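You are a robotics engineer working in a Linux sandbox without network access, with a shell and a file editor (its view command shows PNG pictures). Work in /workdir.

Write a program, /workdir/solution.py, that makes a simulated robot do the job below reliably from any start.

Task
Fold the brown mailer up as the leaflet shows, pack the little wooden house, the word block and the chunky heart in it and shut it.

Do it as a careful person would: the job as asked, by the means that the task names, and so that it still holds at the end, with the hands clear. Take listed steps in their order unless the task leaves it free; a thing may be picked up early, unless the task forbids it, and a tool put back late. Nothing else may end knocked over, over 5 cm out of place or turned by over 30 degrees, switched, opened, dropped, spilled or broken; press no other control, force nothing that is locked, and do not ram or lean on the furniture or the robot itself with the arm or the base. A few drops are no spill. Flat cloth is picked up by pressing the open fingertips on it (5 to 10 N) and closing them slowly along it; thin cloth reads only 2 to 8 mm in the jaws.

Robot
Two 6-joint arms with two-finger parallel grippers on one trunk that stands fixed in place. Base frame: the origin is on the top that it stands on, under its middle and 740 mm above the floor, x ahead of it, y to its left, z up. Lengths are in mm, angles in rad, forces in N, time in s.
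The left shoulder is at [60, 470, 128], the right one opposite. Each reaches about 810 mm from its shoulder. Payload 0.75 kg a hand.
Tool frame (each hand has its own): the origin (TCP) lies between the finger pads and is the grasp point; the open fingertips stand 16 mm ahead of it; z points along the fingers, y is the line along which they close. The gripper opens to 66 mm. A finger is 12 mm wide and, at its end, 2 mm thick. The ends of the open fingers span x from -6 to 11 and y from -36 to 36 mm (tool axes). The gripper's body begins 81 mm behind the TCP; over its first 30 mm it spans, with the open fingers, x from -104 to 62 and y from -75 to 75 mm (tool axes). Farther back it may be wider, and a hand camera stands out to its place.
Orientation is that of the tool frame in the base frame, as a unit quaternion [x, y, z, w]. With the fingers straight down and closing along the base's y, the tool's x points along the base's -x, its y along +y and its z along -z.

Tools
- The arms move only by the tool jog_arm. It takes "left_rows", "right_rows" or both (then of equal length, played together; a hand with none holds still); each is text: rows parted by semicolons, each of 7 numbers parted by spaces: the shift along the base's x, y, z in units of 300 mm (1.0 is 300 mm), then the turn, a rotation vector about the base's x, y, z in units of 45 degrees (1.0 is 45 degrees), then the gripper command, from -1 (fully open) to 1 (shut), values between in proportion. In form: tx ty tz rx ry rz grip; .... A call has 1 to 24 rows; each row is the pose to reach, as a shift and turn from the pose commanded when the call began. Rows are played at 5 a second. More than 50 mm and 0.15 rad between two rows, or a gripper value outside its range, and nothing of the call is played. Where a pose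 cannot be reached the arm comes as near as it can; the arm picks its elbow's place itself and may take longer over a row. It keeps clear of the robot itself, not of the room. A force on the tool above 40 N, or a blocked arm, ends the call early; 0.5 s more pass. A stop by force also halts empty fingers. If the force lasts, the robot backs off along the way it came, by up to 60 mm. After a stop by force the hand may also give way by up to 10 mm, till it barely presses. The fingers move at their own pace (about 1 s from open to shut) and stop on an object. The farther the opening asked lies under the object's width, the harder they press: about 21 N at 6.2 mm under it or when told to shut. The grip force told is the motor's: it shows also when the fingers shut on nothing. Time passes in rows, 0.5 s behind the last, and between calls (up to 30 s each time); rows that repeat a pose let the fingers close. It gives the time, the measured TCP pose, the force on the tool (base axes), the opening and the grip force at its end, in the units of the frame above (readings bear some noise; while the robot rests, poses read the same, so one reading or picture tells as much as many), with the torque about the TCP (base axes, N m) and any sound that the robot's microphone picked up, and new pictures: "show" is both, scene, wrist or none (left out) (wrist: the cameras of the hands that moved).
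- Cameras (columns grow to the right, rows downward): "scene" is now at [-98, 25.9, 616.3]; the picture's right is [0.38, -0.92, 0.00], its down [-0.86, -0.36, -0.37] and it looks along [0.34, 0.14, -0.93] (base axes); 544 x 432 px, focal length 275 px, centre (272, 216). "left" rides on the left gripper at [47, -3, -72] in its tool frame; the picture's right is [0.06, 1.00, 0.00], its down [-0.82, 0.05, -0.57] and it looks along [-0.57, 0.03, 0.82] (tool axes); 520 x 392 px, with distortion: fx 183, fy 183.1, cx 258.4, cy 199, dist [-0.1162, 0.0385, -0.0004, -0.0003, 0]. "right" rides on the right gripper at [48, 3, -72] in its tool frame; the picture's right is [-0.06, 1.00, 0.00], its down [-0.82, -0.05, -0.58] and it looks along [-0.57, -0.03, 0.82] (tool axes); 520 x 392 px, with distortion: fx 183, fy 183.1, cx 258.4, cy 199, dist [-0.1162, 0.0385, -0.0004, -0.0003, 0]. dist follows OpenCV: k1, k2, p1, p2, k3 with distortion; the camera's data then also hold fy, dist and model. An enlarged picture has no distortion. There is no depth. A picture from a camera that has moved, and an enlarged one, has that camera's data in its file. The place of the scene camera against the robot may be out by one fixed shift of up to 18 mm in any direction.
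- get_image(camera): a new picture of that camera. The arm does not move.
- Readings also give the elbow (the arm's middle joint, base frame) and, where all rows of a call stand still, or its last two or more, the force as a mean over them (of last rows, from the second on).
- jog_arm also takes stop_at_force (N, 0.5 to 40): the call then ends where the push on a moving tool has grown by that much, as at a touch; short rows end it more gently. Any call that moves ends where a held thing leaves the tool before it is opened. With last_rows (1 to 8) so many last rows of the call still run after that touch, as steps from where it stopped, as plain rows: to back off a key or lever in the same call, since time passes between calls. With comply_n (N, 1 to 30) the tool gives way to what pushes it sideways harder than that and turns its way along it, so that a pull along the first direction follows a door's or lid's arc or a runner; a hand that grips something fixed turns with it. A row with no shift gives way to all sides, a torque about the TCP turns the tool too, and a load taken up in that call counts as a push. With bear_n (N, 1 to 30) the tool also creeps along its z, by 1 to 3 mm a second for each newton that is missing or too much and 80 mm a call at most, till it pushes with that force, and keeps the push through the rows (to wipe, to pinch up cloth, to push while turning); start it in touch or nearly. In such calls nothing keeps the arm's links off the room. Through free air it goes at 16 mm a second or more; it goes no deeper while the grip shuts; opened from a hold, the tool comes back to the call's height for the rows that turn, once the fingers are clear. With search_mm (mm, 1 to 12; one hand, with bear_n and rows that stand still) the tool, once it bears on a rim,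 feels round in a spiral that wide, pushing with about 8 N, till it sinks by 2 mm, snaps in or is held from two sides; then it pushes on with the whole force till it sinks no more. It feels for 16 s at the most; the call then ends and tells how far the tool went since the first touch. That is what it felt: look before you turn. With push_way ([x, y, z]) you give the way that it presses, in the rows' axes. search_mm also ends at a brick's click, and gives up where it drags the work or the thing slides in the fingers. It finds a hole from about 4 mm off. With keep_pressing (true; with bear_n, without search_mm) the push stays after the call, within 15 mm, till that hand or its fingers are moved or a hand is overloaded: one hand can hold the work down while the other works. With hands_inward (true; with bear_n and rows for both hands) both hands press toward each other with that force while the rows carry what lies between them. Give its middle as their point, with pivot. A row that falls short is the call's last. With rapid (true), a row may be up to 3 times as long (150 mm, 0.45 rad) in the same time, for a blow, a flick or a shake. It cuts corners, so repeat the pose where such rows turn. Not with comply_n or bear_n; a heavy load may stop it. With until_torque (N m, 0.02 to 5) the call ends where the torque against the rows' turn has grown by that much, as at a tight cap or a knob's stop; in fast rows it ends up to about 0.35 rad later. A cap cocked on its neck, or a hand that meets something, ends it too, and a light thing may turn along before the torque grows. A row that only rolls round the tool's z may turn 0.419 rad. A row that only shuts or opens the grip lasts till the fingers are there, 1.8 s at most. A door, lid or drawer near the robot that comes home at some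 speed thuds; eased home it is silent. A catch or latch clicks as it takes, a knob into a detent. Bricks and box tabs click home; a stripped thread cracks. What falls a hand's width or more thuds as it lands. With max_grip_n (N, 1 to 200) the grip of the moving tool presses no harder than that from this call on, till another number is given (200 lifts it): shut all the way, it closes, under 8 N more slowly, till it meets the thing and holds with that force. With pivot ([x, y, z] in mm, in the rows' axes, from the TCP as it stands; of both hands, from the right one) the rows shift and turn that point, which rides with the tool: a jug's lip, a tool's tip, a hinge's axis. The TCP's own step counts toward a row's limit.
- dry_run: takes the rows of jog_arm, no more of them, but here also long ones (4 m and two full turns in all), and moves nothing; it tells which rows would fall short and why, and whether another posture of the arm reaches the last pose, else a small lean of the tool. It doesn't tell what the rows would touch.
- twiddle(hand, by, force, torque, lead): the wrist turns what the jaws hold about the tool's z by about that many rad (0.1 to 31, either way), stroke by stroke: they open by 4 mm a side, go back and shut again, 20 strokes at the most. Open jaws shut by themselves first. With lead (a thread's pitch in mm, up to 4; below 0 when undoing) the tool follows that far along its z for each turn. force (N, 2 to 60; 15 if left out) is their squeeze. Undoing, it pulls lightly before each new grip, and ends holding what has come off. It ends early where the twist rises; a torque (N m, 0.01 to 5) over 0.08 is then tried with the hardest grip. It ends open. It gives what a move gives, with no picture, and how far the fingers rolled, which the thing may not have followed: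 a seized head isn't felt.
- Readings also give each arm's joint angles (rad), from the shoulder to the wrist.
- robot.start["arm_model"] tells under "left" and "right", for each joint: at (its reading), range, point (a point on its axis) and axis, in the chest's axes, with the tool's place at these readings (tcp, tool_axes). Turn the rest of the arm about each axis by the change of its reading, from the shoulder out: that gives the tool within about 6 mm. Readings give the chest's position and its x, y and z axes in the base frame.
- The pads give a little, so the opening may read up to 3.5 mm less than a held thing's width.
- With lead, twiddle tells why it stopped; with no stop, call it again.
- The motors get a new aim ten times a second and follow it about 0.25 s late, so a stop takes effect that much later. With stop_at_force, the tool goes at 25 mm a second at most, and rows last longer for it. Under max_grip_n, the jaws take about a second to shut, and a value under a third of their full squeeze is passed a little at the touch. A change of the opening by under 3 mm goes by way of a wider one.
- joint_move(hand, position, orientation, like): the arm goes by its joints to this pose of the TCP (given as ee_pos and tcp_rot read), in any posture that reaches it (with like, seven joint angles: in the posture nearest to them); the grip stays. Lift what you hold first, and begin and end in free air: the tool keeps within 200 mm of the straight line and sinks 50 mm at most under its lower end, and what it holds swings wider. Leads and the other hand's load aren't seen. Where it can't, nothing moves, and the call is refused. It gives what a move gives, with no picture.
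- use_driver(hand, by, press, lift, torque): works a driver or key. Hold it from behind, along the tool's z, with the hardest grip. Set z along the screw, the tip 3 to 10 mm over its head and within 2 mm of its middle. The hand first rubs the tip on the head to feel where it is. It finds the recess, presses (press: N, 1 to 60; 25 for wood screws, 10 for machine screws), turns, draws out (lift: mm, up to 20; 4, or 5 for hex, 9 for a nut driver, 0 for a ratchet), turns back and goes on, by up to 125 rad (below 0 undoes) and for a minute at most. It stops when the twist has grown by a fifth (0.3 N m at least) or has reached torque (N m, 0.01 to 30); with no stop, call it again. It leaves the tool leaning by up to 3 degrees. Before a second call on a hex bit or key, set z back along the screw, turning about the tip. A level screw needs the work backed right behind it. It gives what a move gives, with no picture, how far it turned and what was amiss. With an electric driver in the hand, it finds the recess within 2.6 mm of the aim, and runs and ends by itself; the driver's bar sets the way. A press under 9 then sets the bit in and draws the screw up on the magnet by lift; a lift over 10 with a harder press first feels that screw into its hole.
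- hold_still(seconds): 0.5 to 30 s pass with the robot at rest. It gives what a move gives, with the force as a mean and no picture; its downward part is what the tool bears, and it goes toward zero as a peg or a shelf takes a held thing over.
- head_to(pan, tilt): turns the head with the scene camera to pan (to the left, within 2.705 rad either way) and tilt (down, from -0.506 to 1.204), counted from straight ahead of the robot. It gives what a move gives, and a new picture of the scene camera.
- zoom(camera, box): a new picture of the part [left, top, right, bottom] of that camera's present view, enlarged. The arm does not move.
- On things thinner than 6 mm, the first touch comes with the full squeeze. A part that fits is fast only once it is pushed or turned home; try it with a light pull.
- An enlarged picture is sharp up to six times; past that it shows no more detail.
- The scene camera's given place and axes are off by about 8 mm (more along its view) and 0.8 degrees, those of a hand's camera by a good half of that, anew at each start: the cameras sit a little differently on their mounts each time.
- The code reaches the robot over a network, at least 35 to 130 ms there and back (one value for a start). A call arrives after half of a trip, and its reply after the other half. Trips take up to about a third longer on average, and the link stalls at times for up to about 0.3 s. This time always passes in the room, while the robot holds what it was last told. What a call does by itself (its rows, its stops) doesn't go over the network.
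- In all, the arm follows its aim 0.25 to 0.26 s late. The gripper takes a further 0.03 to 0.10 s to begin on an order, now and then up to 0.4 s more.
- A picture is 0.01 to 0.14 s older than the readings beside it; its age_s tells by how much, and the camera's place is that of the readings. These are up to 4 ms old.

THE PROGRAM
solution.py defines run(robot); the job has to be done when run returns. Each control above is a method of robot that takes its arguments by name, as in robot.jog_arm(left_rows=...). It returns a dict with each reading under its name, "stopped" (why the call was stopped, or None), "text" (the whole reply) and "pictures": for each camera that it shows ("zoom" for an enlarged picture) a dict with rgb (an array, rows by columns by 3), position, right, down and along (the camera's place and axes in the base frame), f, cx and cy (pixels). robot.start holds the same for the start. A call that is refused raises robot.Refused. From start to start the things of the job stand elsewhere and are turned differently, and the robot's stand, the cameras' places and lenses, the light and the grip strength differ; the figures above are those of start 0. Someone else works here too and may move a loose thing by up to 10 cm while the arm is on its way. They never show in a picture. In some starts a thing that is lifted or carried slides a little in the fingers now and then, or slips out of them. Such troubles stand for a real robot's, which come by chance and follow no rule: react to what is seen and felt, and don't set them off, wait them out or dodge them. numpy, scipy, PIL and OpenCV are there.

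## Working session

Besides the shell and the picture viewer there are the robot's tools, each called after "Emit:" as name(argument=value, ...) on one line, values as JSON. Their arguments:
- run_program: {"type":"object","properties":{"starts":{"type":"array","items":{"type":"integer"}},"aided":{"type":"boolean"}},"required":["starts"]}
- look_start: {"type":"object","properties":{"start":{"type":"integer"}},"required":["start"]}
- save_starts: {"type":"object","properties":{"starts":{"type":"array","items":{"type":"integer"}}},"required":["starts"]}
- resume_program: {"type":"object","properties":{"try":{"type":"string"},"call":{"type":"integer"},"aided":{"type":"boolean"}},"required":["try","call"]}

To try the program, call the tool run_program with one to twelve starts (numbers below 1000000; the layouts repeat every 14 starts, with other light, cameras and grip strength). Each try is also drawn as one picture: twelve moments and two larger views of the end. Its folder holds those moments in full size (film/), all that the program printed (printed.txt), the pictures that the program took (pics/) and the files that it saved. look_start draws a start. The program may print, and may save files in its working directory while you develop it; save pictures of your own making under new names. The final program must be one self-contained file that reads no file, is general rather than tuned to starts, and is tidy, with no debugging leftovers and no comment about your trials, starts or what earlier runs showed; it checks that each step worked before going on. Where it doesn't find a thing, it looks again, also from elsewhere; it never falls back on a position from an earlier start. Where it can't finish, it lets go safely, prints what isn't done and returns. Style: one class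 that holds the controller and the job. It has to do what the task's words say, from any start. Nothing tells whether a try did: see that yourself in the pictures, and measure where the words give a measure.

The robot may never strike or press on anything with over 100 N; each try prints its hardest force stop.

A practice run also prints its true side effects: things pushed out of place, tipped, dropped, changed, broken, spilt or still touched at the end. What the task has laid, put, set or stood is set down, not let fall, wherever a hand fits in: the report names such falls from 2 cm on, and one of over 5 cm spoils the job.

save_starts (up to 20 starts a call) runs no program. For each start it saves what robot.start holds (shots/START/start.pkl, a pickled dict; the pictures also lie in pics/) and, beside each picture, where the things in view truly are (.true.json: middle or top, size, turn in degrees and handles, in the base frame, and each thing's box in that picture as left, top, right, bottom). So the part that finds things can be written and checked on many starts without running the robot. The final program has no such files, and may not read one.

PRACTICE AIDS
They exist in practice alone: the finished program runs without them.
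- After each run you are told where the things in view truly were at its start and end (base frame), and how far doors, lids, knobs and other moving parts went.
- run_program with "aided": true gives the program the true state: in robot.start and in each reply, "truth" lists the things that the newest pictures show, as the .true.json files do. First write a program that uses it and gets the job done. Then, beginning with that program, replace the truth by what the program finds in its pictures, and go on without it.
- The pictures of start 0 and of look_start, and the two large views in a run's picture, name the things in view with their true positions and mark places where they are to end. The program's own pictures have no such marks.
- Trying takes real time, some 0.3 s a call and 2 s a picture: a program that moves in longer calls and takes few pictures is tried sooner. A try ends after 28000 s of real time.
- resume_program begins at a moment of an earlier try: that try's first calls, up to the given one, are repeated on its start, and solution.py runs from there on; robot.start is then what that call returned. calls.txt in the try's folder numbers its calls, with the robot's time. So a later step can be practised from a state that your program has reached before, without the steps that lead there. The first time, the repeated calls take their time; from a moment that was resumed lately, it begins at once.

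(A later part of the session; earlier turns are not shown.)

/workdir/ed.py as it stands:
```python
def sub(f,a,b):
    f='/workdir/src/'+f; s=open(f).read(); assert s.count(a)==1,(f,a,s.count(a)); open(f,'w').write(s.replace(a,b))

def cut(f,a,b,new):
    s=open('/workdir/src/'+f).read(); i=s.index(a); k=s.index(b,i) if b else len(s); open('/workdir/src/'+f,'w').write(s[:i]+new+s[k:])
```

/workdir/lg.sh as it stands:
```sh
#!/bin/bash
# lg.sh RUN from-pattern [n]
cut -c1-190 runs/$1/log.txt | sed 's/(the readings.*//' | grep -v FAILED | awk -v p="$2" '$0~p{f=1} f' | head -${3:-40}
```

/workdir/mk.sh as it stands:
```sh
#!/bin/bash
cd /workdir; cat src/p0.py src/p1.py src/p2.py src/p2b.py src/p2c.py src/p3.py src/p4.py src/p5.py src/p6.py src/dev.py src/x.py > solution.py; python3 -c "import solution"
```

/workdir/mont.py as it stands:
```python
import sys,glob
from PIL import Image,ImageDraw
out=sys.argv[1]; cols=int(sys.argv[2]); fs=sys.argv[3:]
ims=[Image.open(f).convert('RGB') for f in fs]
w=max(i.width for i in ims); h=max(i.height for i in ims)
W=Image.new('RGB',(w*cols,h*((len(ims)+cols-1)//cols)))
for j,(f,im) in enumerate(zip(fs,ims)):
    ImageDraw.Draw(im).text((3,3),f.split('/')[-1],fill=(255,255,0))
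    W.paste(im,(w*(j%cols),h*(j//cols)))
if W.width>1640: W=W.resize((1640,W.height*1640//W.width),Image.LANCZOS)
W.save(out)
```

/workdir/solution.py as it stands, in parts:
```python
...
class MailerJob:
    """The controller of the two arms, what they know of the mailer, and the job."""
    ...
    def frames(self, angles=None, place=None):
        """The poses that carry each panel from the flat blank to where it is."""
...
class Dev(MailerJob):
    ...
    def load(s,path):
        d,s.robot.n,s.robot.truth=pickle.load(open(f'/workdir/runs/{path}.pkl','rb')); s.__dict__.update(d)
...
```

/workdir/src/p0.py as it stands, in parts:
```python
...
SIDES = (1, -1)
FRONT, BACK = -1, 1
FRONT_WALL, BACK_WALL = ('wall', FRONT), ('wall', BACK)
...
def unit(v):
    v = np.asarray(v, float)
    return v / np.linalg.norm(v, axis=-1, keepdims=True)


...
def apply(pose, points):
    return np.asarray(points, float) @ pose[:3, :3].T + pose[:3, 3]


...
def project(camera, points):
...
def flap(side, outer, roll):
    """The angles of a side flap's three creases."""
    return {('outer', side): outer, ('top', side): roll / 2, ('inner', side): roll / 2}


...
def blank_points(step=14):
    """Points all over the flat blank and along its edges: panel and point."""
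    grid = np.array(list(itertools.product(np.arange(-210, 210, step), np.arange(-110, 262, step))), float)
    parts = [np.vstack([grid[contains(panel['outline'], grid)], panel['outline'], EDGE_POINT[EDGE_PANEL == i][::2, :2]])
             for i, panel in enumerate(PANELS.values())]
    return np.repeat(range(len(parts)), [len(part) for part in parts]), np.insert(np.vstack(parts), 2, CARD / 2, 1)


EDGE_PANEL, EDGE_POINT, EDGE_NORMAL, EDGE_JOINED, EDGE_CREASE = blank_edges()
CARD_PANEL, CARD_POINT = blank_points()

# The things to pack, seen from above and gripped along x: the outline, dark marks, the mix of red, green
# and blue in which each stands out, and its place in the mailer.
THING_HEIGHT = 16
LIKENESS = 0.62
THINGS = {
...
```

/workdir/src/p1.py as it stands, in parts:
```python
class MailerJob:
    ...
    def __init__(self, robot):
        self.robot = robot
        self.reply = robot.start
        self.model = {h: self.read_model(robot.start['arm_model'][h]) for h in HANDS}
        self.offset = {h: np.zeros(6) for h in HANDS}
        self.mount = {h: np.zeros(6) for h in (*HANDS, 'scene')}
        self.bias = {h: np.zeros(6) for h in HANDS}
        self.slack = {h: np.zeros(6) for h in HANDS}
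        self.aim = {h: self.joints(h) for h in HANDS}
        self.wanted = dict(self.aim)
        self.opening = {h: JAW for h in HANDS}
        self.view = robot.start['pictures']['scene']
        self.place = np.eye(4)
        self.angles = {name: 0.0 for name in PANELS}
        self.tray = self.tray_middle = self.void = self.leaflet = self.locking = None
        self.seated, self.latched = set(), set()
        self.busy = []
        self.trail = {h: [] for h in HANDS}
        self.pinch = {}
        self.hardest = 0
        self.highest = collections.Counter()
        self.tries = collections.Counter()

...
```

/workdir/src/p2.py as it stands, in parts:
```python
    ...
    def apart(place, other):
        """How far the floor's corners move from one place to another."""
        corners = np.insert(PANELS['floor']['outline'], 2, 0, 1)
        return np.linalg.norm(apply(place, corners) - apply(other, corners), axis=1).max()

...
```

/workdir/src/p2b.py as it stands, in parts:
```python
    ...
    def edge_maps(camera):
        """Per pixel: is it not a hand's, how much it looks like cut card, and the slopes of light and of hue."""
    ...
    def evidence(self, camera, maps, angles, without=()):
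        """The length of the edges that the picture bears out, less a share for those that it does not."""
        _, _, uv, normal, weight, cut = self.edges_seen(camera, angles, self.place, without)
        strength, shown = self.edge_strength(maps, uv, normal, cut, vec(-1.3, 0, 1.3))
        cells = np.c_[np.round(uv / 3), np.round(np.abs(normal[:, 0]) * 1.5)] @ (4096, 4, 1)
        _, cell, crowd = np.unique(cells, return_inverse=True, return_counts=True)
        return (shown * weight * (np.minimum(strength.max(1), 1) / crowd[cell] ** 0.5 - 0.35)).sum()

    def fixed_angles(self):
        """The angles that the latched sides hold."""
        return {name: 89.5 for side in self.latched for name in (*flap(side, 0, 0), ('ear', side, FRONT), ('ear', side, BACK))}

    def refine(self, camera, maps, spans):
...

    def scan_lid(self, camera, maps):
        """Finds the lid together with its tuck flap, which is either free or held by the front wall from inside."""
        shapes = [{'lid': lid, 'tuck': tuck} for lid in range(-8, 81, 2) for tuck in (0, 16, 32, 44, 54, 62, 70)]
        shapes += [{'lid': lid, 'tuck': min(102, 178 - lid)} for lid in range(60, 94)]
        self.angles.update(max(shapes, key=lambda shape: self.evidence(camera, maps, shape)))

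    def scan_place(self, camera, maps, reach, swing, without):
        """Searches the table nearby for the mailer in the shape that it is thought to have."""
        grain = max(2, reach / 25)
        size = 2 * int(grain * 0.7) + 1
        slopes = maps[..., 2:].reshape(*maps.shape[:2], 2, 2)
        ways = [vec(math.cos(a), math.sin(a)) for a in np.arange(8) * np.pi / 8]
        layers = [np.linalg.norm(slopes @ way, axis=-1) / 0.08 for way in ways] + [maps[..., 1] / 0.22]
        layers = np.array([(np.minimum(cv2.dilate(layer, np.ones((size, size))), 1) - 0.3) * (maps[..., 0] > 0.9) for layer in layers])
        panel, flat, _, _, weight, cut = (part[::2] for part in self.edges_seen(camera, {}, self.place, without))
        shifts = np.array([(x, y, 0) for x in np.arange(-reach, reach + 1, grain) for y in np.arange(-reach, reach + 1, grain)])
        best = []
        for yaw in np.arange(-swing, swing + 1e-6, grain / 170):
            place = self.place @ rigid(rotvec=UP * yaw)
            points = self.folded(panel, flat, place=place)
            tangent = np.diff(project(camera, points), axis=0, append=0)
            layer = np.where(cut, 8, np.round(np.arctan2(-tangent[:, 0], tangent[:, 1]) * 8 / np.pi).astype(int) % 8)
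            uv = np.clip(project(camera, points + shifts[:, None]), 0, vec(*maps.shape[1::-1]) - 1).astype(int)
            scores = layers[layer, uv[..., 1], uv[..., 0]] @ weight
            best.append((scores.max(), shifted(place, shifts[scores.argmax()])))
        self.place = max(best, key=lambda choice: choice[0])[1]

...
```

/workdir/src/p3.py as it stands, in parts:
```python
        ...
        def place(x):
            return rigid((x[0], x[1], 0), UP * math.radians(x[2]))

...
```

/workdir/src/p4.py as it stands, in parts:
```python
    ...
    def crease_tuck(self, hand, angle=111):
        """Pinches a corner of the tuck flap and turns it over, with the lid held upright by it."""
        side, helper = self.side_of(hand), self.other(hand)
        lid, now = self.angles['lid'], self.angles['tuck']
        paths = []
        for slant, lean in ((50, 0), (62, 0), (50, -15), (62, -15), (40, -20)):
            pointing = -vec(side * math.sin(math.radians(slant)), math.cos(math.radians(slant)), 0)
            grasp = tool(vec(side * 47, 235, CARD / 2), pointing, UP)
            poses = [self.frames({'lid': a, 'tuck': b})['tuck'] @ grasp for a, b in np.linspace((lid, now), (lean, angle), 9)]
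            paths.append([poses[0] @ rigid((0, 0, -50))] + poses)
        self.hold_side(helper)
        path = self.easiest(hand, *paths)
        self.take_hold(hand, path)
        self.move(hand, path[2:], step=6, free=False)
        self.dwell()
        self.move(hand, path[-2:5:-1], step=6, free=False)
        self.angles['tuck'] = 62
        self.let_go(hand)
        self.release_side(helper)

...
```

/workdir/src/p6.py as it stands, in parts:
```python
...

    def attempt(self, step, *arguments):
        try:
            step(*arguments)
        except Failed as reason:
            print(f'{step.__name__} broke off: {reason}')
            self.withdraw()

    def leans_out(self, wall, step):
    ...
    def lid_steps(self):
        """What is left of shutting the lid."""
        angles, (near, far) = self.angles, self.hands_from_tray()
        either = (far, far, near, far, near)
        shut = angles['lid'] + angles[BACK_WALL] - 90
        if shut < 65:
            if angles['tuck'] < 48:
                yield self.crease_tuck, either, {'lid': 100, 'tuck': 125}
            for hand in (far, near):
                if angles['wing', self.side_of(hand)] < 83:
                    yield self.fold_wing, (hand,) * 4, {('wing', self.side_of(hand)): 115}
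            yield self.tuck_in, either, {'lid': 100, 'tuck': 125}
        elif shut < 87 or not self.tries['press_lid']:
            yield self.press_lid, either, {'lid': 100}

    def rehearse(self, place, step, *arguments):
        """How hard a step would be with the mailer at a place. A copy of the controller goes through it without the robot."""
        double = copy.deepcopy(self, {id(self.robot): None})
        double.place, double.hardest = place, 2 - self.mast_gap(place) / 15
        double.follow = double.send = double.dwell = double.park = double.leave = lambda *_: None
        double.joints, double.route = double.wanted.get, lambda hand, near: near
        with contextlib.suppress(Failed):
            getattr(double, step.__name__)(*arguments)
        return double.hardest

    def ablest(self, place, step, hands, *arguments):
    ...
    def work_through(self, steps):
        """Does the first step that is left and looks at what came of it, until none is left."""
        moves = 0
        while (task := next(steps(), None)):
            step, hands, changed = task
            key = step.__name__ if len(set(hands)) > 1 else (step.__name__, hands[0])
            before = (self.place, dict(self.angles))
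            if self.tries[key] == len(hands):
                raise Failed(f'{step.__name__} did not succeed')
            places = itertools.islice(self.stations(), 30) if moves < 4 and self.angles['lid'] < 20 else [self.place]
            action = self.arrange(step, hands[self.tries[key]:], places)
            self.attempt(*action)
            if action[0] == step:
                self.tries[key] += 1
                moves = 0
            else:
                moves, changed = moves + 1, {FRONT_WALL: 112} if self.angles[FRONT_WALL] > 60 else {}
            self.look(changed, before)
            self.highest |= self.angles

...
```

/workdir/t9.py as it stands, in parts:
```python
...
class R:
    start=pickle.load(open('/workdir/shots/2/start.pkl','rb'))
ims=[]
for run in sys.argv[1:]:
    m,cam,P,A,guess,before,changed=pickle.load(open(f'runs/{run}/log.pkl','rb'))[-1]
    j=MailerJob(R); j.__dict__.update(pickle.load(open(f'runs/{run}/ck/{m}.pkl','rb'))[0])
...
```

View /workdir/v/a.png

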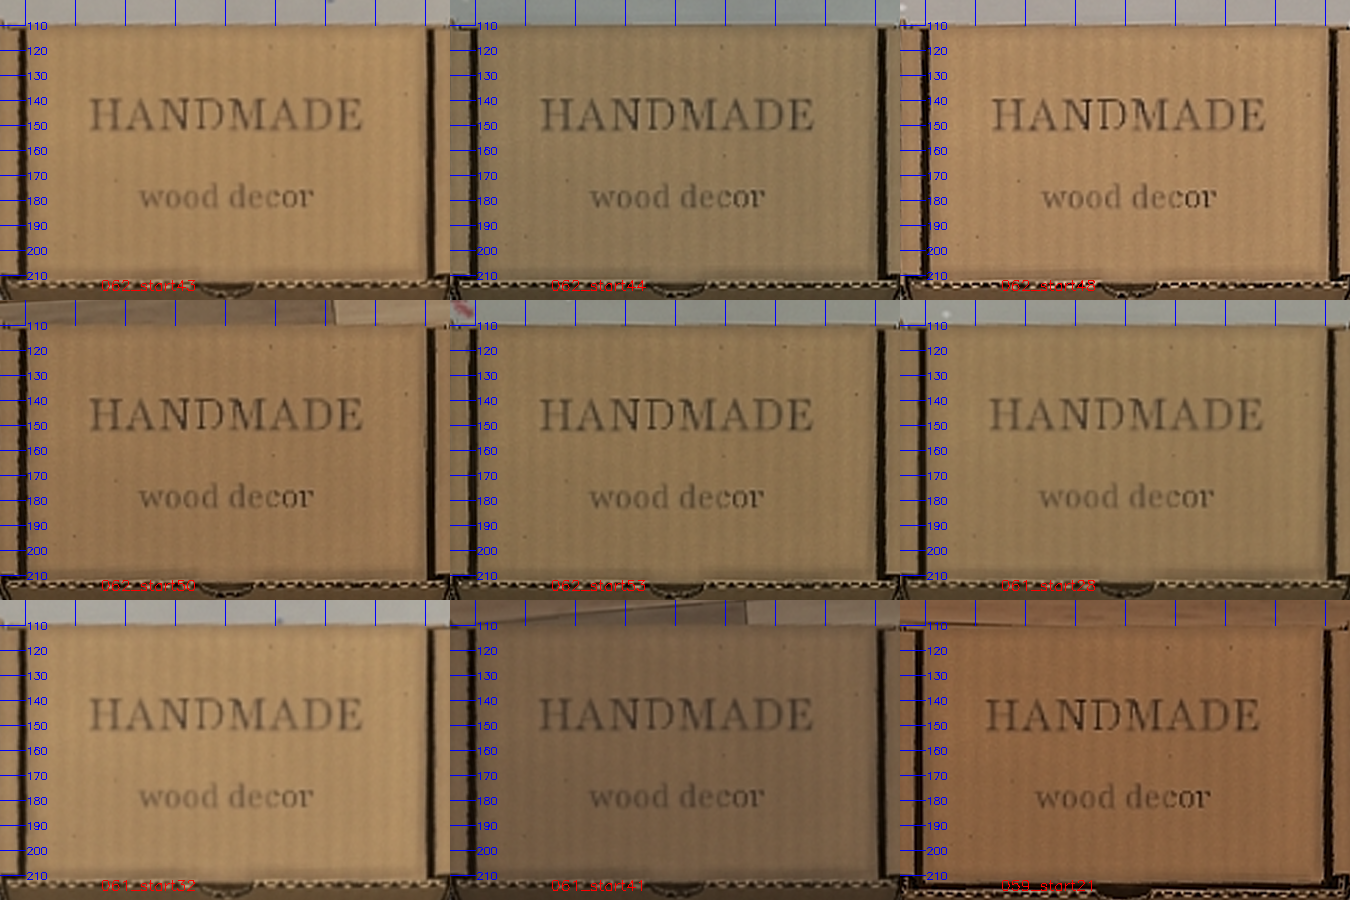

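```bash
cd /workdir && cat > e_.py <<'E'
from ed import sub,cut
sub('p0.py','''CARD_PANEL, CARD_POINT = blank_points()
''','''CARD_PANEL, CARD_POINT = blank_points()

# Points on the lid's outer face, and which of them lie in its two lines of print.
LID_POINT = np.array(list(itertools.product(range(-70, 71, 2), range(118, 204, 2), [0])), float)
LID_PRINT = np.any([(np.abs(LID_POINT[:, :2] - (0, y)) < size).all(1) for y, size in ((146, (55, 7)), (179, (35, 6)))], 0)
''')
cut('p2b.py','    def scan_lid(','    def scan_place(','''    def print_match(self, camera, maps, lid):
        """How well the picture shows the lid's print where it would be at this angle."""
        frame = self.frames({'lid': lid})['lid']
        points = apply(frame, LID_POINT)
        if frame[:3, 2] @ unit(points[0] - camera['position']) < 0.1:
            return 0
        uv = project(camera, points).astype(np.float32) - 0.5
        slopes = np.linalg.norm(cv2.remap(maps[..., 2:4], uv[:, :1], uv[:, 1:], cv2.INTER_LINEAR), axis=-1)
        return max(0, np.corrcoef(np.minimum(slopes.ravel(), 0.03), LID_PRINT)[0, 1])

    def scan_lid(self, camera, maps):
        """Finds the lid together with its tuck flap, which is either free or held by the front wall from inside."""
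        shapes = [(lid, tuck) for lid in range(-8, 81, 2) for tuck in (0, 16, 32, 44, 54, 62, 70)]
        shapes += [(lid, min(102, 178 - lid)) for lid in range(60, 94)]
        match = {lid: 200 * self.print_match(camera, maps, lid) for lid in range(-8, 94)}
        scores = [self.evidence(camera, maps, {'lid': lid, 'tuck': tuck}) + match[lid] for lid, tuck in shapes]
        self.angles['lid'], self.angles['tuck'] = shapes[np.argmax(scores)]

''')
E
python3 e_.py && ./mk.sh && cat > t8.py <<'E'
import pickle,sys,glob,cv2,numpy as np
from solution import *
class R:
    start=pickle.load(open('/workdir/shots/2/start.pkl','rb'))
for d in sorted(glob.glob('runs/06[12]_start*')+glob.glob('runs/059_start*')):
    try: log=pickle.load(open(d+'/log.pkl','rb'))
    except Exception: continue
    for m,cam,P,A,guess,before,changed in log:
        if 'tuck' not in changed or guess[1]['lid']<30: continue
        j=MailerJob(R); j.place,j.angles=P,dict(guess[1]); j.latched={1,-1}; j.angles.update(j.fixed_angles()); j.angles.update({('wing',1):90,('wing',-1):90})
        maps=j.edge_maps(cam); j.scan_place(cam,maps,6,0.04,('lid','tuck',('wing',1),('wing',-1)))
        L_=np.arange(30,94); pm=np.array([j.print_match(cam,maps,l) for l in L_]); i=pm.argmax()
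        j.scan_lid(cam,maps)
        print(d[5:],m,L_[i],pm[i].round(2),'other',pm[abs(L_-L_[i])>12].max().round(2),'->',j.angles['lid'],j.angles['tuck'],'BW',round(j.angles[BACK_WALL]),flush=True)
E
time python3 t8.py
```

```text
059_start14 809 77 0.79 other 0.11 -> 78 100 BW 92
059_start14 853 81 0.78 other 0.17 -> 82 96 BW 93
059_start15 786 74 0.8 other 0.08 -> 74 102 BW 93
059_start16 777 76 0.81 other 0.09 -> 76 102 BW 92
059_start21 843 88 0.79 other 0.2 -> 89 89 BW 92
059_start22 814 77 0.79 other 0.15 -> 77 101 BW 93
059_start23 751 76 0.79 other 0.14 -> 76 102 BW 93
059_start26 817 75 0.79 other 0.13 -> 75 102 BW 93
059_start26 853 83 0.8 other 0.19 -> 83 95 BW 93
061_start28 704 78 0.81 other 0.12 -> 78 100 BW 93
061_start31 762 75 0.77 other 0.11 -> 75 102 BW 92
061_start31 801 84 0.8 other 0.18 -> 85 93 BW 93
061_start32 739 72 0.8 other 0.1 -> 72 102 BW 94
061_start33 807 76 0.78 other 0.12 -> 76 102 BW 93
061_start33 846 82 0.79 other 0.17 -> 83 95 BW 93
061_start35 826 78 0.81 other 0.13 -> 78 100 BW 92
061_start36 772 75 0.8 other 0.1 -> 75 102 BW 93
061_start36 802 93 0.56 other 0.27 -> 93 85 BW 87
061_start39 921 76 0.79 other 0.12 -> 77 101 BW 92
061_start40 918 71 0.77 other 0.1 -> 72 102 BW 95
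061_start41 689 74 0.79 other 0.11 -> 74 102 BW 93
061_start41 730 82 0.79 other 0.17 -> 83 95 BW 93
062_start43 683 75 0.8 other 0.09 -> 75 102 BW 93
062_start43 721 81 0.78 other 0.18 -> 80 98 BW 93
062_start44 734 74 0.78 other 0.09 -> 74 102 BW 93
062_start45 762 73 0.79 other 0.11 -> 73 102 BW 93
062_start45 854 43 0.51 other 0.25 -> 44 70 BW 93
062_start45 896 49 0.66 other 0.22 -> 50 54 BW 88
062_start45 943 58 0.67 other 0.11 -> 58 62 BW 86
062_start45 1018 52 0.69 other 0.18 -> 52 70 BW 89
062_start46 673 74 0.8 other 0.09 -> 75 102 BW 93
062_start46 710 83 0.79 other 0.16 -> 83 95 BW 93
062_start47 756 75 0.79 other 0.1 -> 75 102 BW 93
062_start48 760 76 0.81 other 0.14 -> 77 101 BW 92
062_start48 793 83 0.79 other 0.19 -> 83 95 BW 93
062_start49 740 76 0.82 other 0.11 -> 76 102 BW 93
062_start50 759 75 0.79 other 0.13 -> 75 102 BW 93
062_start51 740 77 0.82 other 0.13 -> 77 101 BW 91
062_start51 777 83 0.8 other 0.19 -> 84 94 BW 93
062_start53 779 74 0.78 other 0.07 -> 74 102 BW 93
062_start54 725 76 0.8 other 0.13 -> 76 102 BW 93
real	1m12.374s
user	1m12.087s
sys	0m0.404s
```

```bash
cd /workdir && cat > e_.py <<'E'
from ed import sub,cut
sub('p2b.py','''        """The angles that the latched sides hold."""
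        return {name: 89.5 for side in self.latched for name in (*flap(side, 0, 0), ('ear', side, FRONT), ('ear', side, BACK))}
''','''        """The angles that the latched sides hold, and those of the wings where the lid hides them."""
        held = {name: 89.5 for side in self.latched for name in (*flap(side, 0, 0), ('ear', side, FRONT), ('ear', side, BACK))}
        return held | {('wing', side): self.angles['wing', side] for side in SIDES if self.angles['lid'] > 30}
''')
sub('p6.py','''        if shut < 65:
            if angles['tuck'] < 48:
''','''        if shut < 65 or angles['tuck'] < 76:
            if angles['tuck'] < 48 or angles['lid'] > 28:
''')
sub('p6.py','''    def attempt(self, step, *arguments):
        try:
            step(*arguments)
        except Failed as reason:
            print(f'{step.__name__} broke off: {reason}')
''','''    def attempt(self, step, *arguments):
        try:
            step(*arguments)
        except Failed as reason:
            print(f'{step.__name__} broke off: {reason}')
            self.mishaps.append((step.__name__, arguments[0], self.place))
''')
sub('p6.py','''            getattr(double, step.__name__)(*arguments)
        return double.hardest
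''','''            getattr(double, step.__name__)(hand, *arguments)
        return double.hardest + sum(0.25 for *what, where in self.mishaps if what == [step.__name__, hand] and self.apart(where, place) < 25)
''')
sub('p6.py','''    def rehearse(self, place, step, *arguments):
        """How hard a step would be with the mailer at a place. A copy of the controller goes through it without the robot."""
''','''    def rehearse(self, place, step, hand, *arguments):
        """How hard a step would be with the mailer at a place, and the more so where it has broken off before.

        A copy of the controller goes through the step without the robot.
        """
''')
sub('p6.py',"if moves < 4 and self.angles['lid'] < 20 else","if moves < 4 and self.angles['lid'] < 30 else")
sub('p1.py','XXXX','XXXX') if 0 else None
sub('p0.py' if 'self.hardest = 0' in open('src/p0.py').read() else 'p1.py','''        self.hardest = 0
''','''        self.hardest = 0
        self.mishaps = []
''')
sub('p4.py','''        """Pinches a corner of the tuck flap and turns it over, with the lid held upright by it."""''','''        """Pinches a corner of the tuck flap and turns it over. By it, the lid is held upright, or bent back if it has sunk."""''')
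sub('p4.py',"np.linspace((lid, now), (lean, angle), 9)]","np.linspace((lid, now), (lean - 0.6 * lid, angle), 9)]")
sub('p4.py','''        self.angles['tuck'] = 62
''','''        self.angles.update({'lid': lid * 0.4, 'tuck': 62})
''')
E
python3 e_.py && ./mk.sh && grep -n "mishaps" src/*.py | cut -c1-120; ./lg.sh 061_start38 "" 70
```

```text
src/p1.py:24:        self.mishaps = []
src/p6.py:19:            self.mishaps.append((step.__name__, arguments[0], self.place))
src/p6.py:80:        return double.hardest + sum(0.25 for *what, where in self.mishaps if what == [step.__name__, hand] 
adjust 15 0.54
gauge [ 1.8 -0.6  0. ] 0.2
   arranged scoop_front: 138 rehearsals 78s drag_blank left (array([113., 147.]), -65)
drag_blank left #53 t=78 real=144
  #66 SEEN 0.95 3s [108. 147.] -85  | ERR [-0. -0.] 0 
   arranged scoop_front: 134 rehearsals 97s drag_blank left (array([114., 147.]), -65)
drag_blank left #66 t=126 real=268
  #77 SEEN 0.94 3s [108. 150.] -84  | ERR [-0. -0.] 0 
   arranged scoop_front: 143 rehearsals 116s drag_blank left (array([113., 148.]), -65)
drag_blank left #77 t=171 real=409
  #87 SEEN 0.93 2s [108. 151.] -83  | ERR [-0. -0.] 0 
   arranged scoop_front: 145 rehearsals 97s drag_blank left (array([113., 148.]), -65)
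drag_blank left #87 t=215 real=529
  #97 SEEN 0.94 2s [108. 155.] -83  | ERR [-0. -0.] 0 
scoop_front left #97 t=259 real=550
   >> 111 stopped in row 2 (right hand): the force on the tool passed its limit at 40 N 
   #112 failed: moved [3.4 8.7] -1.9 
    r tip [ -5.5 -18.3   5.8] err [0. 0. 0.] F [ 4.8 -1.4  5. ] w 0.0 q [ 86  43  71  11  38 -28]
    l tip [-22.  -89.3  14.2] err [0. 0. 0.] F [ 1.7 -1.1  0.2] w 35.8 q [ 121   20  115  -35   75 -127]
  #122 SEEN 0.94 1s [117. 153.] -84 FW=0 | ERR [-1. -0.] 0 
   arranged scoop_front: 77 rehearsals 36s drag_blank left (array([113., 147.]), -65)
drag_blank left #122 t=308 real=622
  #135 SEEN 0.96 2s [115. 149.] -84  | ERR [-0. -0.] 0 
   arranged scoop_front: 143 rehearsals 95s drag_blank left (array([113., 147.]), -65)
drag_blank left #135 t=354 real=746
  #147 SEEN 0.95 4s [112. 154.] -83  | ERR [-1.  0.] 0 
   arranged scoop_front: 118 rehearsals 62s drag_blank left (array([113., 148.]), -65)
drag_blank left #147 t=400 real=837
  #159 SEEN 0.95 2s [113. 149.] -82 e+f=8 | ERR [-1. -0.] -0 
   arranged scoop_front: 130 rehearsals 84s drag_blank left (array([113., 147.]), -65)
drag_blank left #159 t=445 real=949
  #172 SEEN 0.95 2s [110. 154.] -82 e+f=2 | ERR [-1. -0.] 0 
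scoop_front left #172 t=492 real=972
   #187 dwell: moved [3.  0.1] -1.2 FW=4
  #196 SEEN 0.95 2s [108. 150.] -83 FW=7 | ERR [-0. -0.] 0 
   arranged scoop_front: 159 rehearsals 160s drag_blank left (array([113., 148.]), -65)
drag_blank left #196 t=545 real=1175
  #209 SEEN 0.94 3s [108. 153.] -82  | ERR [-1. -0.] 0 
   arranged scoop_front: 150 rehearsals 153s drag_blank left (array([113., 148.]), -65)
drag_blank left #209 t=591 real=1355
  #222 SEEN 0.95 3s [109. 153.] -82  | ERR [-1. -0.] 0 
   arranged scoop_front: 150 rehearsals 151s drag_blank left (array([113., 148.]), -65)
drag_blank left #222 t=638 real=1537
  #234 SEEN 0.96 2s [109. 157.] -81 e+f=8 | ERR [-0. -0.] 0 
   arranged scoop_front: 83 rehearsals 58s drag_blank left (array([113., 148.]), -65)
drag_blank left #234 t=683 real=1621
  #245 SEEN 0.95 2s [109. 159.] -81  | ERR [-1. -0.] 0 
scoop_front right #245 t=728 real=1644
   tight right 1.0/48
   >> 251 right hand out of reach, approached as far as the arm can: row 18 (row 18: the arm would meet the robot's body; short by 30.0 mm and 0.052 rad)
   #252 failed: moved [0.5 0.7] -0.2 FW=4
    l tip [ 10.2 -11.2   2.4] err [-0.5 -0.  -0.1] F [ 7.8 -0.6 14.3] w 0.2 q [ 83  -2 143   4  15  79]
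    r tip [ 60.1 -39.  149.1] err [0. 0. 0.] F [10.8 -0.3 -2.2] w 36.0 q [ 98  53  21 -28 106  -2]
  #260 SEEN 0.95 1s [109. 160.] -82 FW=1 e+f=6 | ERR [-1. -0.] 0 
   arranged scoop_front: 50 rehearsals 21s drag_blank left (array([113., 148.]), -65)
drag_blank left #260 t=757 real=1692
  #273 SEEN 0.96 2s [109. 157.] -80 FW=6 e+f=9 | ERR [-1. -0.] 0 
   arranged scoop_front: 42 rehearsals 18s drag_blank left (array([113., 148.]), -65)
drag_blank left #273 t=795 real=1730
  #285 SEEN 0.96 2s [112. 150.] -79  | ERR [-1. -1.] 0 
   arranged scoop_front: 71 rehearsals 32s drag_blank left (array([113., 148.]), -65)
drag_blank left #285 t=830 real=1781
  #298 SEEN 0.96 2s [112. 150.] -79  | ERR [-1. -1.] 0 
   arranged scoop_front: 71 rehearsals 32s drag_blank left (array([113., 148.]), -65)
drag_blank left #298 t=877 real=1837
  #309 SEEN 0.96 2s [112. 150.] -78  | ERR [-1. -0.] 0 
scoop_front left #309 t=922 real=1860
   #325 dwell: moved [-0.2 -2.8] -1.0 tilt2 FW=35 o+=3
  #334 SEEN 0.93 1s [103. 149.] -79 FW=0 e+f=14 e-f=13 | ERR [-1. -1.] 0 e-f=12
   arranged scoop_front: 119 rehearsals 79s drag_blank left (array([113., 148.]), -65)
```

```bash
cd /workdir && ls runs/061_start38/film | head -20; ls shots/10 shots/10/pics 2>/dev/null; cat rs.py; cat kin.py
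```

```text
00_0s.png
01_34s.png
02_111s.png
03_214s.png
04_478s.png
05_716s.png
06_1125s.png
07_1550s.png
08_1910s.png
09_2241s.png
10_2765s.png
11_3086s.png
shots/10:
pics
start.pkl

shots/10/pics:
000_left.json
000_left.png
000_left.true.json
000_right.json
000_right.png
000_right.true.json
000_scene.json
000_scene.png
000_scene.true.json
"""rs.py RUN a b: tips and forces of both hands in the mailer's frame"""
import sys,ast
from ov import *
np.set_printoptions(precision=1,suppress=True,linewidth=200)
run,a,b=sys.argv[1],int(sys.argv[2]),int(sys.argv[3])
j=load(run,a); Rp=replies(run); I=np.linalg.inv(j.place)
for n in range(a,b+1):
    if 'left_ee_pos' not in Rp.get(n,{}): continue
    j.reply=Rp[n]; head=Rp[n]['head']
    print(n,head.split(' ')[1][:6],''.join(h[0] for h in HANDS if h+'_rows' in head),head.count(';')+1,' | '.join(f"{h[0]} {apply(I,j.pose(h)[:3,3])} F{I[:3,:3]@j.force(h)} w{j.width(h)}" for h in HANDS if j.pose(h)[2,3]<150), Rp[n].get('stop',''))
"""Offline reach / clearance tester: runs the whole job without the robot. kin.py LAYOUT..."""
import pickle, json, sys, numpy as np, solution as S
from solution import *
class R:
    start=pickle.load(open('/workdir/shots/2/start.pkl','rb'))
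    class Refused(Exception): pass
EDGE={0:322,1:374,2:372,3:274,4:369,5:382,6:326,7:277,8:277,9:378,10:-78,11:336,12:278,13:282}
class K(MailerJob):
    loud=False
    def __init__(s,lay=2):
        s.q=None; super().__init__(R); s.q=1
        d=json.load(open(f'/workdir/shots/{lay}/pics/000_scene.true.json')); d=d if isinstance(d,list) else d['things']; T={t['name']:t for t in d}
        m=T['brown mailer']; s.place=rigid((*m['centre'][:2],0),UP*np.radians(m['yaw']))
        s.things={k:rigid((*T[k]['centre'][:2],21),UP*np.radians(T[k]['yaw']+(0 if k[0]=='l' else 90))) for k in THINGS}
        s.tray_middle=s.things['little wooden house'][:3,3].copy(); a=unit(s.things['word block'][:2,3]-s.things['chunky heart'][:2,3]); b=a[::-1]*(1,-1)
        s.tray=convex([s.tray_middle[:2]+a*130*i+b*75*k for i in SIDES for k in SIDES]); e=EDGE[lay]
        s.void=convex([(e,-2000),(e,2000),(np.sign(e)*2000,0)]); s.leaflet=np.linalg.inv(s.place@rigid((0,280,0))); s.told=set()
        for h in HANDS: s.park(h)
    def joints(s,h): return s.wanted[h] if s.q else super().joints(h)
    def check_stop(s,h): pass
    def play(s,aims):
        s.reply={**s.reply,"stopped":None}
        for h,p in aims.items(): s.aim[h]=p[-1][:6]; s.opening[h]=p[-1][6]
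    def swing_to(s,h,q): s.aim[h]=s.wanted[h]=q; s.check(h)
    def send(s,h,q): pass
    def check(s,h):
        l=s.model[h]['range']; q=s.wanted[h]
        if s.robot and np.minimum(q-l[:,0],l[:,1]-q).min()<0.05: print(f' !limit {h[0]}',np.degrees(q).round().astype(int).tolist(),end='')
    def move(s,h,*a,**k): super().move(h,*a,**k); s.check(h)
    def dwell(s,*a): s.latched.add(s.locking)
    def force(s,h): return np.zeros(3)
    def look(s,*a):
        pass
    def width(s,h): return getattr(s,'w',0)
    def hand_shot(s,h): pass
    def corrected(s,c): pass
    def find_things(s): return dict(s.things)
    def locate(s,c,n,*a,held=False): return (0,np.eye(4)) if held else (1,s.things[n])
    def pack(s,n,p,slot): s.w=2*THINGS[n]['outline'][:,0].max(); super().pack(n,p,slot); s.things[n]=s.place@rigid((*slot,19))
    def rehearse(s,*a): s.count=getattr(s,'count',0)+1; return super().rehearse(*a)
    def arrange(s,*a):
        s.count=0; r=super().arrange(*a)
        if s.count>3: print(f' ({s.count}x {a[0].__name__})',end='')
        return r
    def easiest(s,hand,*paths,**k):
        if s.robot is None: return super().easiest(hand,*paths,**k)
        try: p=super().easiest(hand,*paths,**k)
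        except Failed:
            if s.now not in s.told: s.told.add(s.now); print(' UNREACH',hand[0],*[f"{min(9,s.posture(hand,[x@turn(UP,h) for x in p])[0]):.1f}/{s.clearance(hand,[x@turn(UP,h) for x in p],k.get('angles'),k.get('beside')):.0f}" for p in paths[:8] for h in (0,np.pi)[:1+k.get('either_finger',1)]],end='')
            raise
        a,b=s.posture(hand,p)[0],s.clearance(hand,p[:k.get('until')],k.get('angles'),k.get('beside'))
        if a>0.95 or b<5.5 or s.loud: print(f' [{s.now} {hand[0]} {a:.1f}/{b:.0f}{s.what(hand,p,k) if b<8 else ""}]',end='')
        return p
    def what(s,hand,p,k):
        A=k.get('angles'); best=(99,)
        P=[(i,x) for i,e in enumerate(zip(p,p[1:])) for x in steps_between(*e,1+int(distance(*e)/12))]+[(0,p[0])] if not isinstance(A,list) else list(enumerate(p))
        for i,x in P:
            o=np.vstack([apply(y,HAND_RIM) for y in k.get('beside') or [s.goal(s.other(hand))]])
            pts=np.vstack([s.folded(CARD_PANEL,CARD_POINT,A[i] if isinstance(A,list) else A),o]); d=np.abs(apply(np.linalg.inv(x),pts)[:,None]-HAND_BOXES.mean(2))-np.diff(HAND_BOXES)[...,0]/2
            d=np.linalg.norm(np.maximum(d,0),axis=2)+np.minimum(d.max(2),0); a,b=np.unravel_index(d.argmin(),d.shape)
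            if d.min()<best[0]: best=(d.min(),i,b,S.short(list(PANELS)[CARD_PANEL[a]]) if a<len(CARD_PANEL) else 'hand')
        return f' p{best[1]}b{best[2]}{best[3]}' if best[0]<14 else ' room'
    def route(s,hand,near):
        q=super().route(hand,near); st=s.forward(hand,near)[0]; P=steps_between(st,s.forward(hand,q)[0],10)+[s.forward(hand,x)[0] for x in np.linspace(q,s.relay(hand,q),40)]
        g=(s.gaps(hand,P,opening=s.opening[hand])+[max(0,20-0.5*np.linalg.norm(p[:3,3]-st[:3,3])) for p in P]).min()
        if g<6: print(f' <route {s.now} {hand[0]} {g:.0f}>',end='')
        return q
    def attempt(s,step,*a):
        s.now=step.__name__+':'+a[0][0]
        try: step(*a)
        except Failed as e:
            print(' FAILED',s.now,end='')
            for h in HANDS: s.park(h)
        if step.__name__[:4]=='bend':
            for k in SIDES: s.angles['ear',k,FRONT if step.__name__[5]=='f' else BACK]=-13
        if step.__name__ in('move_mailer','drag_blank'): print(f' {s.now[0]}{s.now[-1]}->({s.place[0,3]:.0f},{s.place[1,3]:.0f},{np.degrees(heading(s.place)):.0f})',end='')
if __name__=='__main__':
    for lay in map(int,sys.argv[1:]):
        j=K(lay); print(lay,':',end='')
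        try: j.work_through(j.box_steps); j.pack_things(); j.work_through(j.lid_steps)
        except Failed as e: print(' GAVE UP',e,end='')
        print(flush=True)
```

View /workdir/shots/10/pics/000_scene.png

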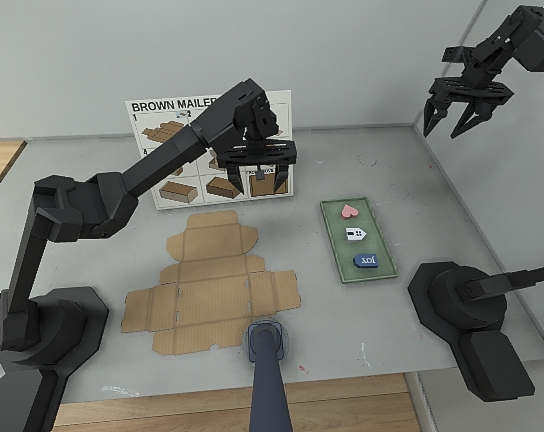

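```bash
cd /workdir && python3 mont.py v/a.png 3 runs/061_start38/film/0[0-5]*.png; grep -c . runs/061_start38/log.txt; grep -E "^scoop|dwell|>>|^bend" runs/061_start38/log.txt | cut -c1-150 | head -50
```

```text
227
scoop_front left #97 t=259 real=550
   >> 111 stopped in row 2 (right hand): the force on the tool passed its limit at 40 N (the readings are from after the stop); the commanded pose is 
scoop_front left #172 t=492 real=972
   #187 dwell: moved [3.  0.1] -1.2 FW=4
scoop_front right #245 t=728 real=1644
   >> 251 right hand out of reach, approached as far as the arm can: row 18 (row 18: the arm would meet the robot's body; short by 30.0 mm and 0.052 r
scoop_front left #309 t=922 real=1860
   #325 dwell: moved [-0.2 -2.8] -1.0 tilt2 FW=35 o+=3
scoop_front left #378 t=1136 real=2171
   #394 dwell: moved [ 0.5 -9. ] -0.5 tilt4 FW=35 e+b=3 o+=4
bend_front left #445 t=1305 real=2423
   #460 dwell: moved [2.7 0.9] -0.2 FW=149 e+f=-38 e-f=-38
   >> 544 right hand out of reach, approached as far as the arm can: row 22 (row 22: the arm would meet the robot's body; short by 4.0 mm and 0.07 rad
   #586 dwell: moved [12.9 -5.8] 1.2 BW=98 FW=88
bend_back right #607 t=1702 real=2795
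   >> 620 stopped in row 9 (left hand): the force on the tool passed its limit at 52 N (the readings are from after the stop); the commanded pose is n
bend_back right #648 t=1799 real=2877
   >> 660 stopped in row 9 (left hand): the force on the tool passed its limit at 48 N (the readings are from after the stop); the commanded pose is n
bend_back right #685 t=1896 real=2958
   >> 698 stopped in row 21 (left hand): the force on the tool passed its limit at 47 N (the readings are from after the stop); the commanded pose is 
bend_back right #724 t=2002 real=3055
   #749 dwell: moved [ 0.1 -0.1] -0.5 BW=146 FW=84 e+b=-23 e-b=-23
   >> 757 left hand out of reach, approached as far as the arm can: row 1 (row 1: the arm would meet the robot's body; short by 15.0 mm and 0.035 rad)
   >> 759 left hand out of reach, approached as far as the arm can: row 1 (row 1: the arm would meet the robot's body; short by 14.0 mm and 0.017 rad)
   >> 760 left hand out of reach, approached as far as the arm can: row 1 (row 1: the arm would meet the robot's body; short by 13.0 mm and 0.017 rad)
   >> 761 left hand out of reach, approached as far as the arm can: row 1 (row 1: the arm would meet the robot's body; short by 14.0 mm and 0.017 rad)
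   >> 762 left hand out of reach, approached as far as the arm can: row 1 (row 1: the arm would meet the robot's body; short by 13.0 mm and 0.017 rad)
   #812 dwell: moved [-2.1  1.9] 2.0 FW=88 e+b=50 w+=155
   >> 838 right hand out of reach, approached as far as the arm can: row 5 (row 5: joint 6 at its end (1 is at the shoulder); short by 6.0 mm and 0.05
   #867 dwell: moved [-2.5  4.9] 2.9 FW=88 e+b=124 w+=151
   #917 dwell: moved [75.6 11.1] 43.2 BW=83 e+b=73 e+f=-1 e-b=-6 w+=92 w-=4
   #962 dwell: moved [75.2 10.3] 41.6 BW=83 FW=86 w+=92
   #1009 dwell: moved [78.1  7.4] 42.4 BW=82 FW=88 w+=91
   #1054 dwell: moved [75.  10.1] 40.5 BW=82 FW=88 w+=92
   #1102 dwell: moved [79.2  6.7] 42.0 BW=80 FW=88 w+=92
```

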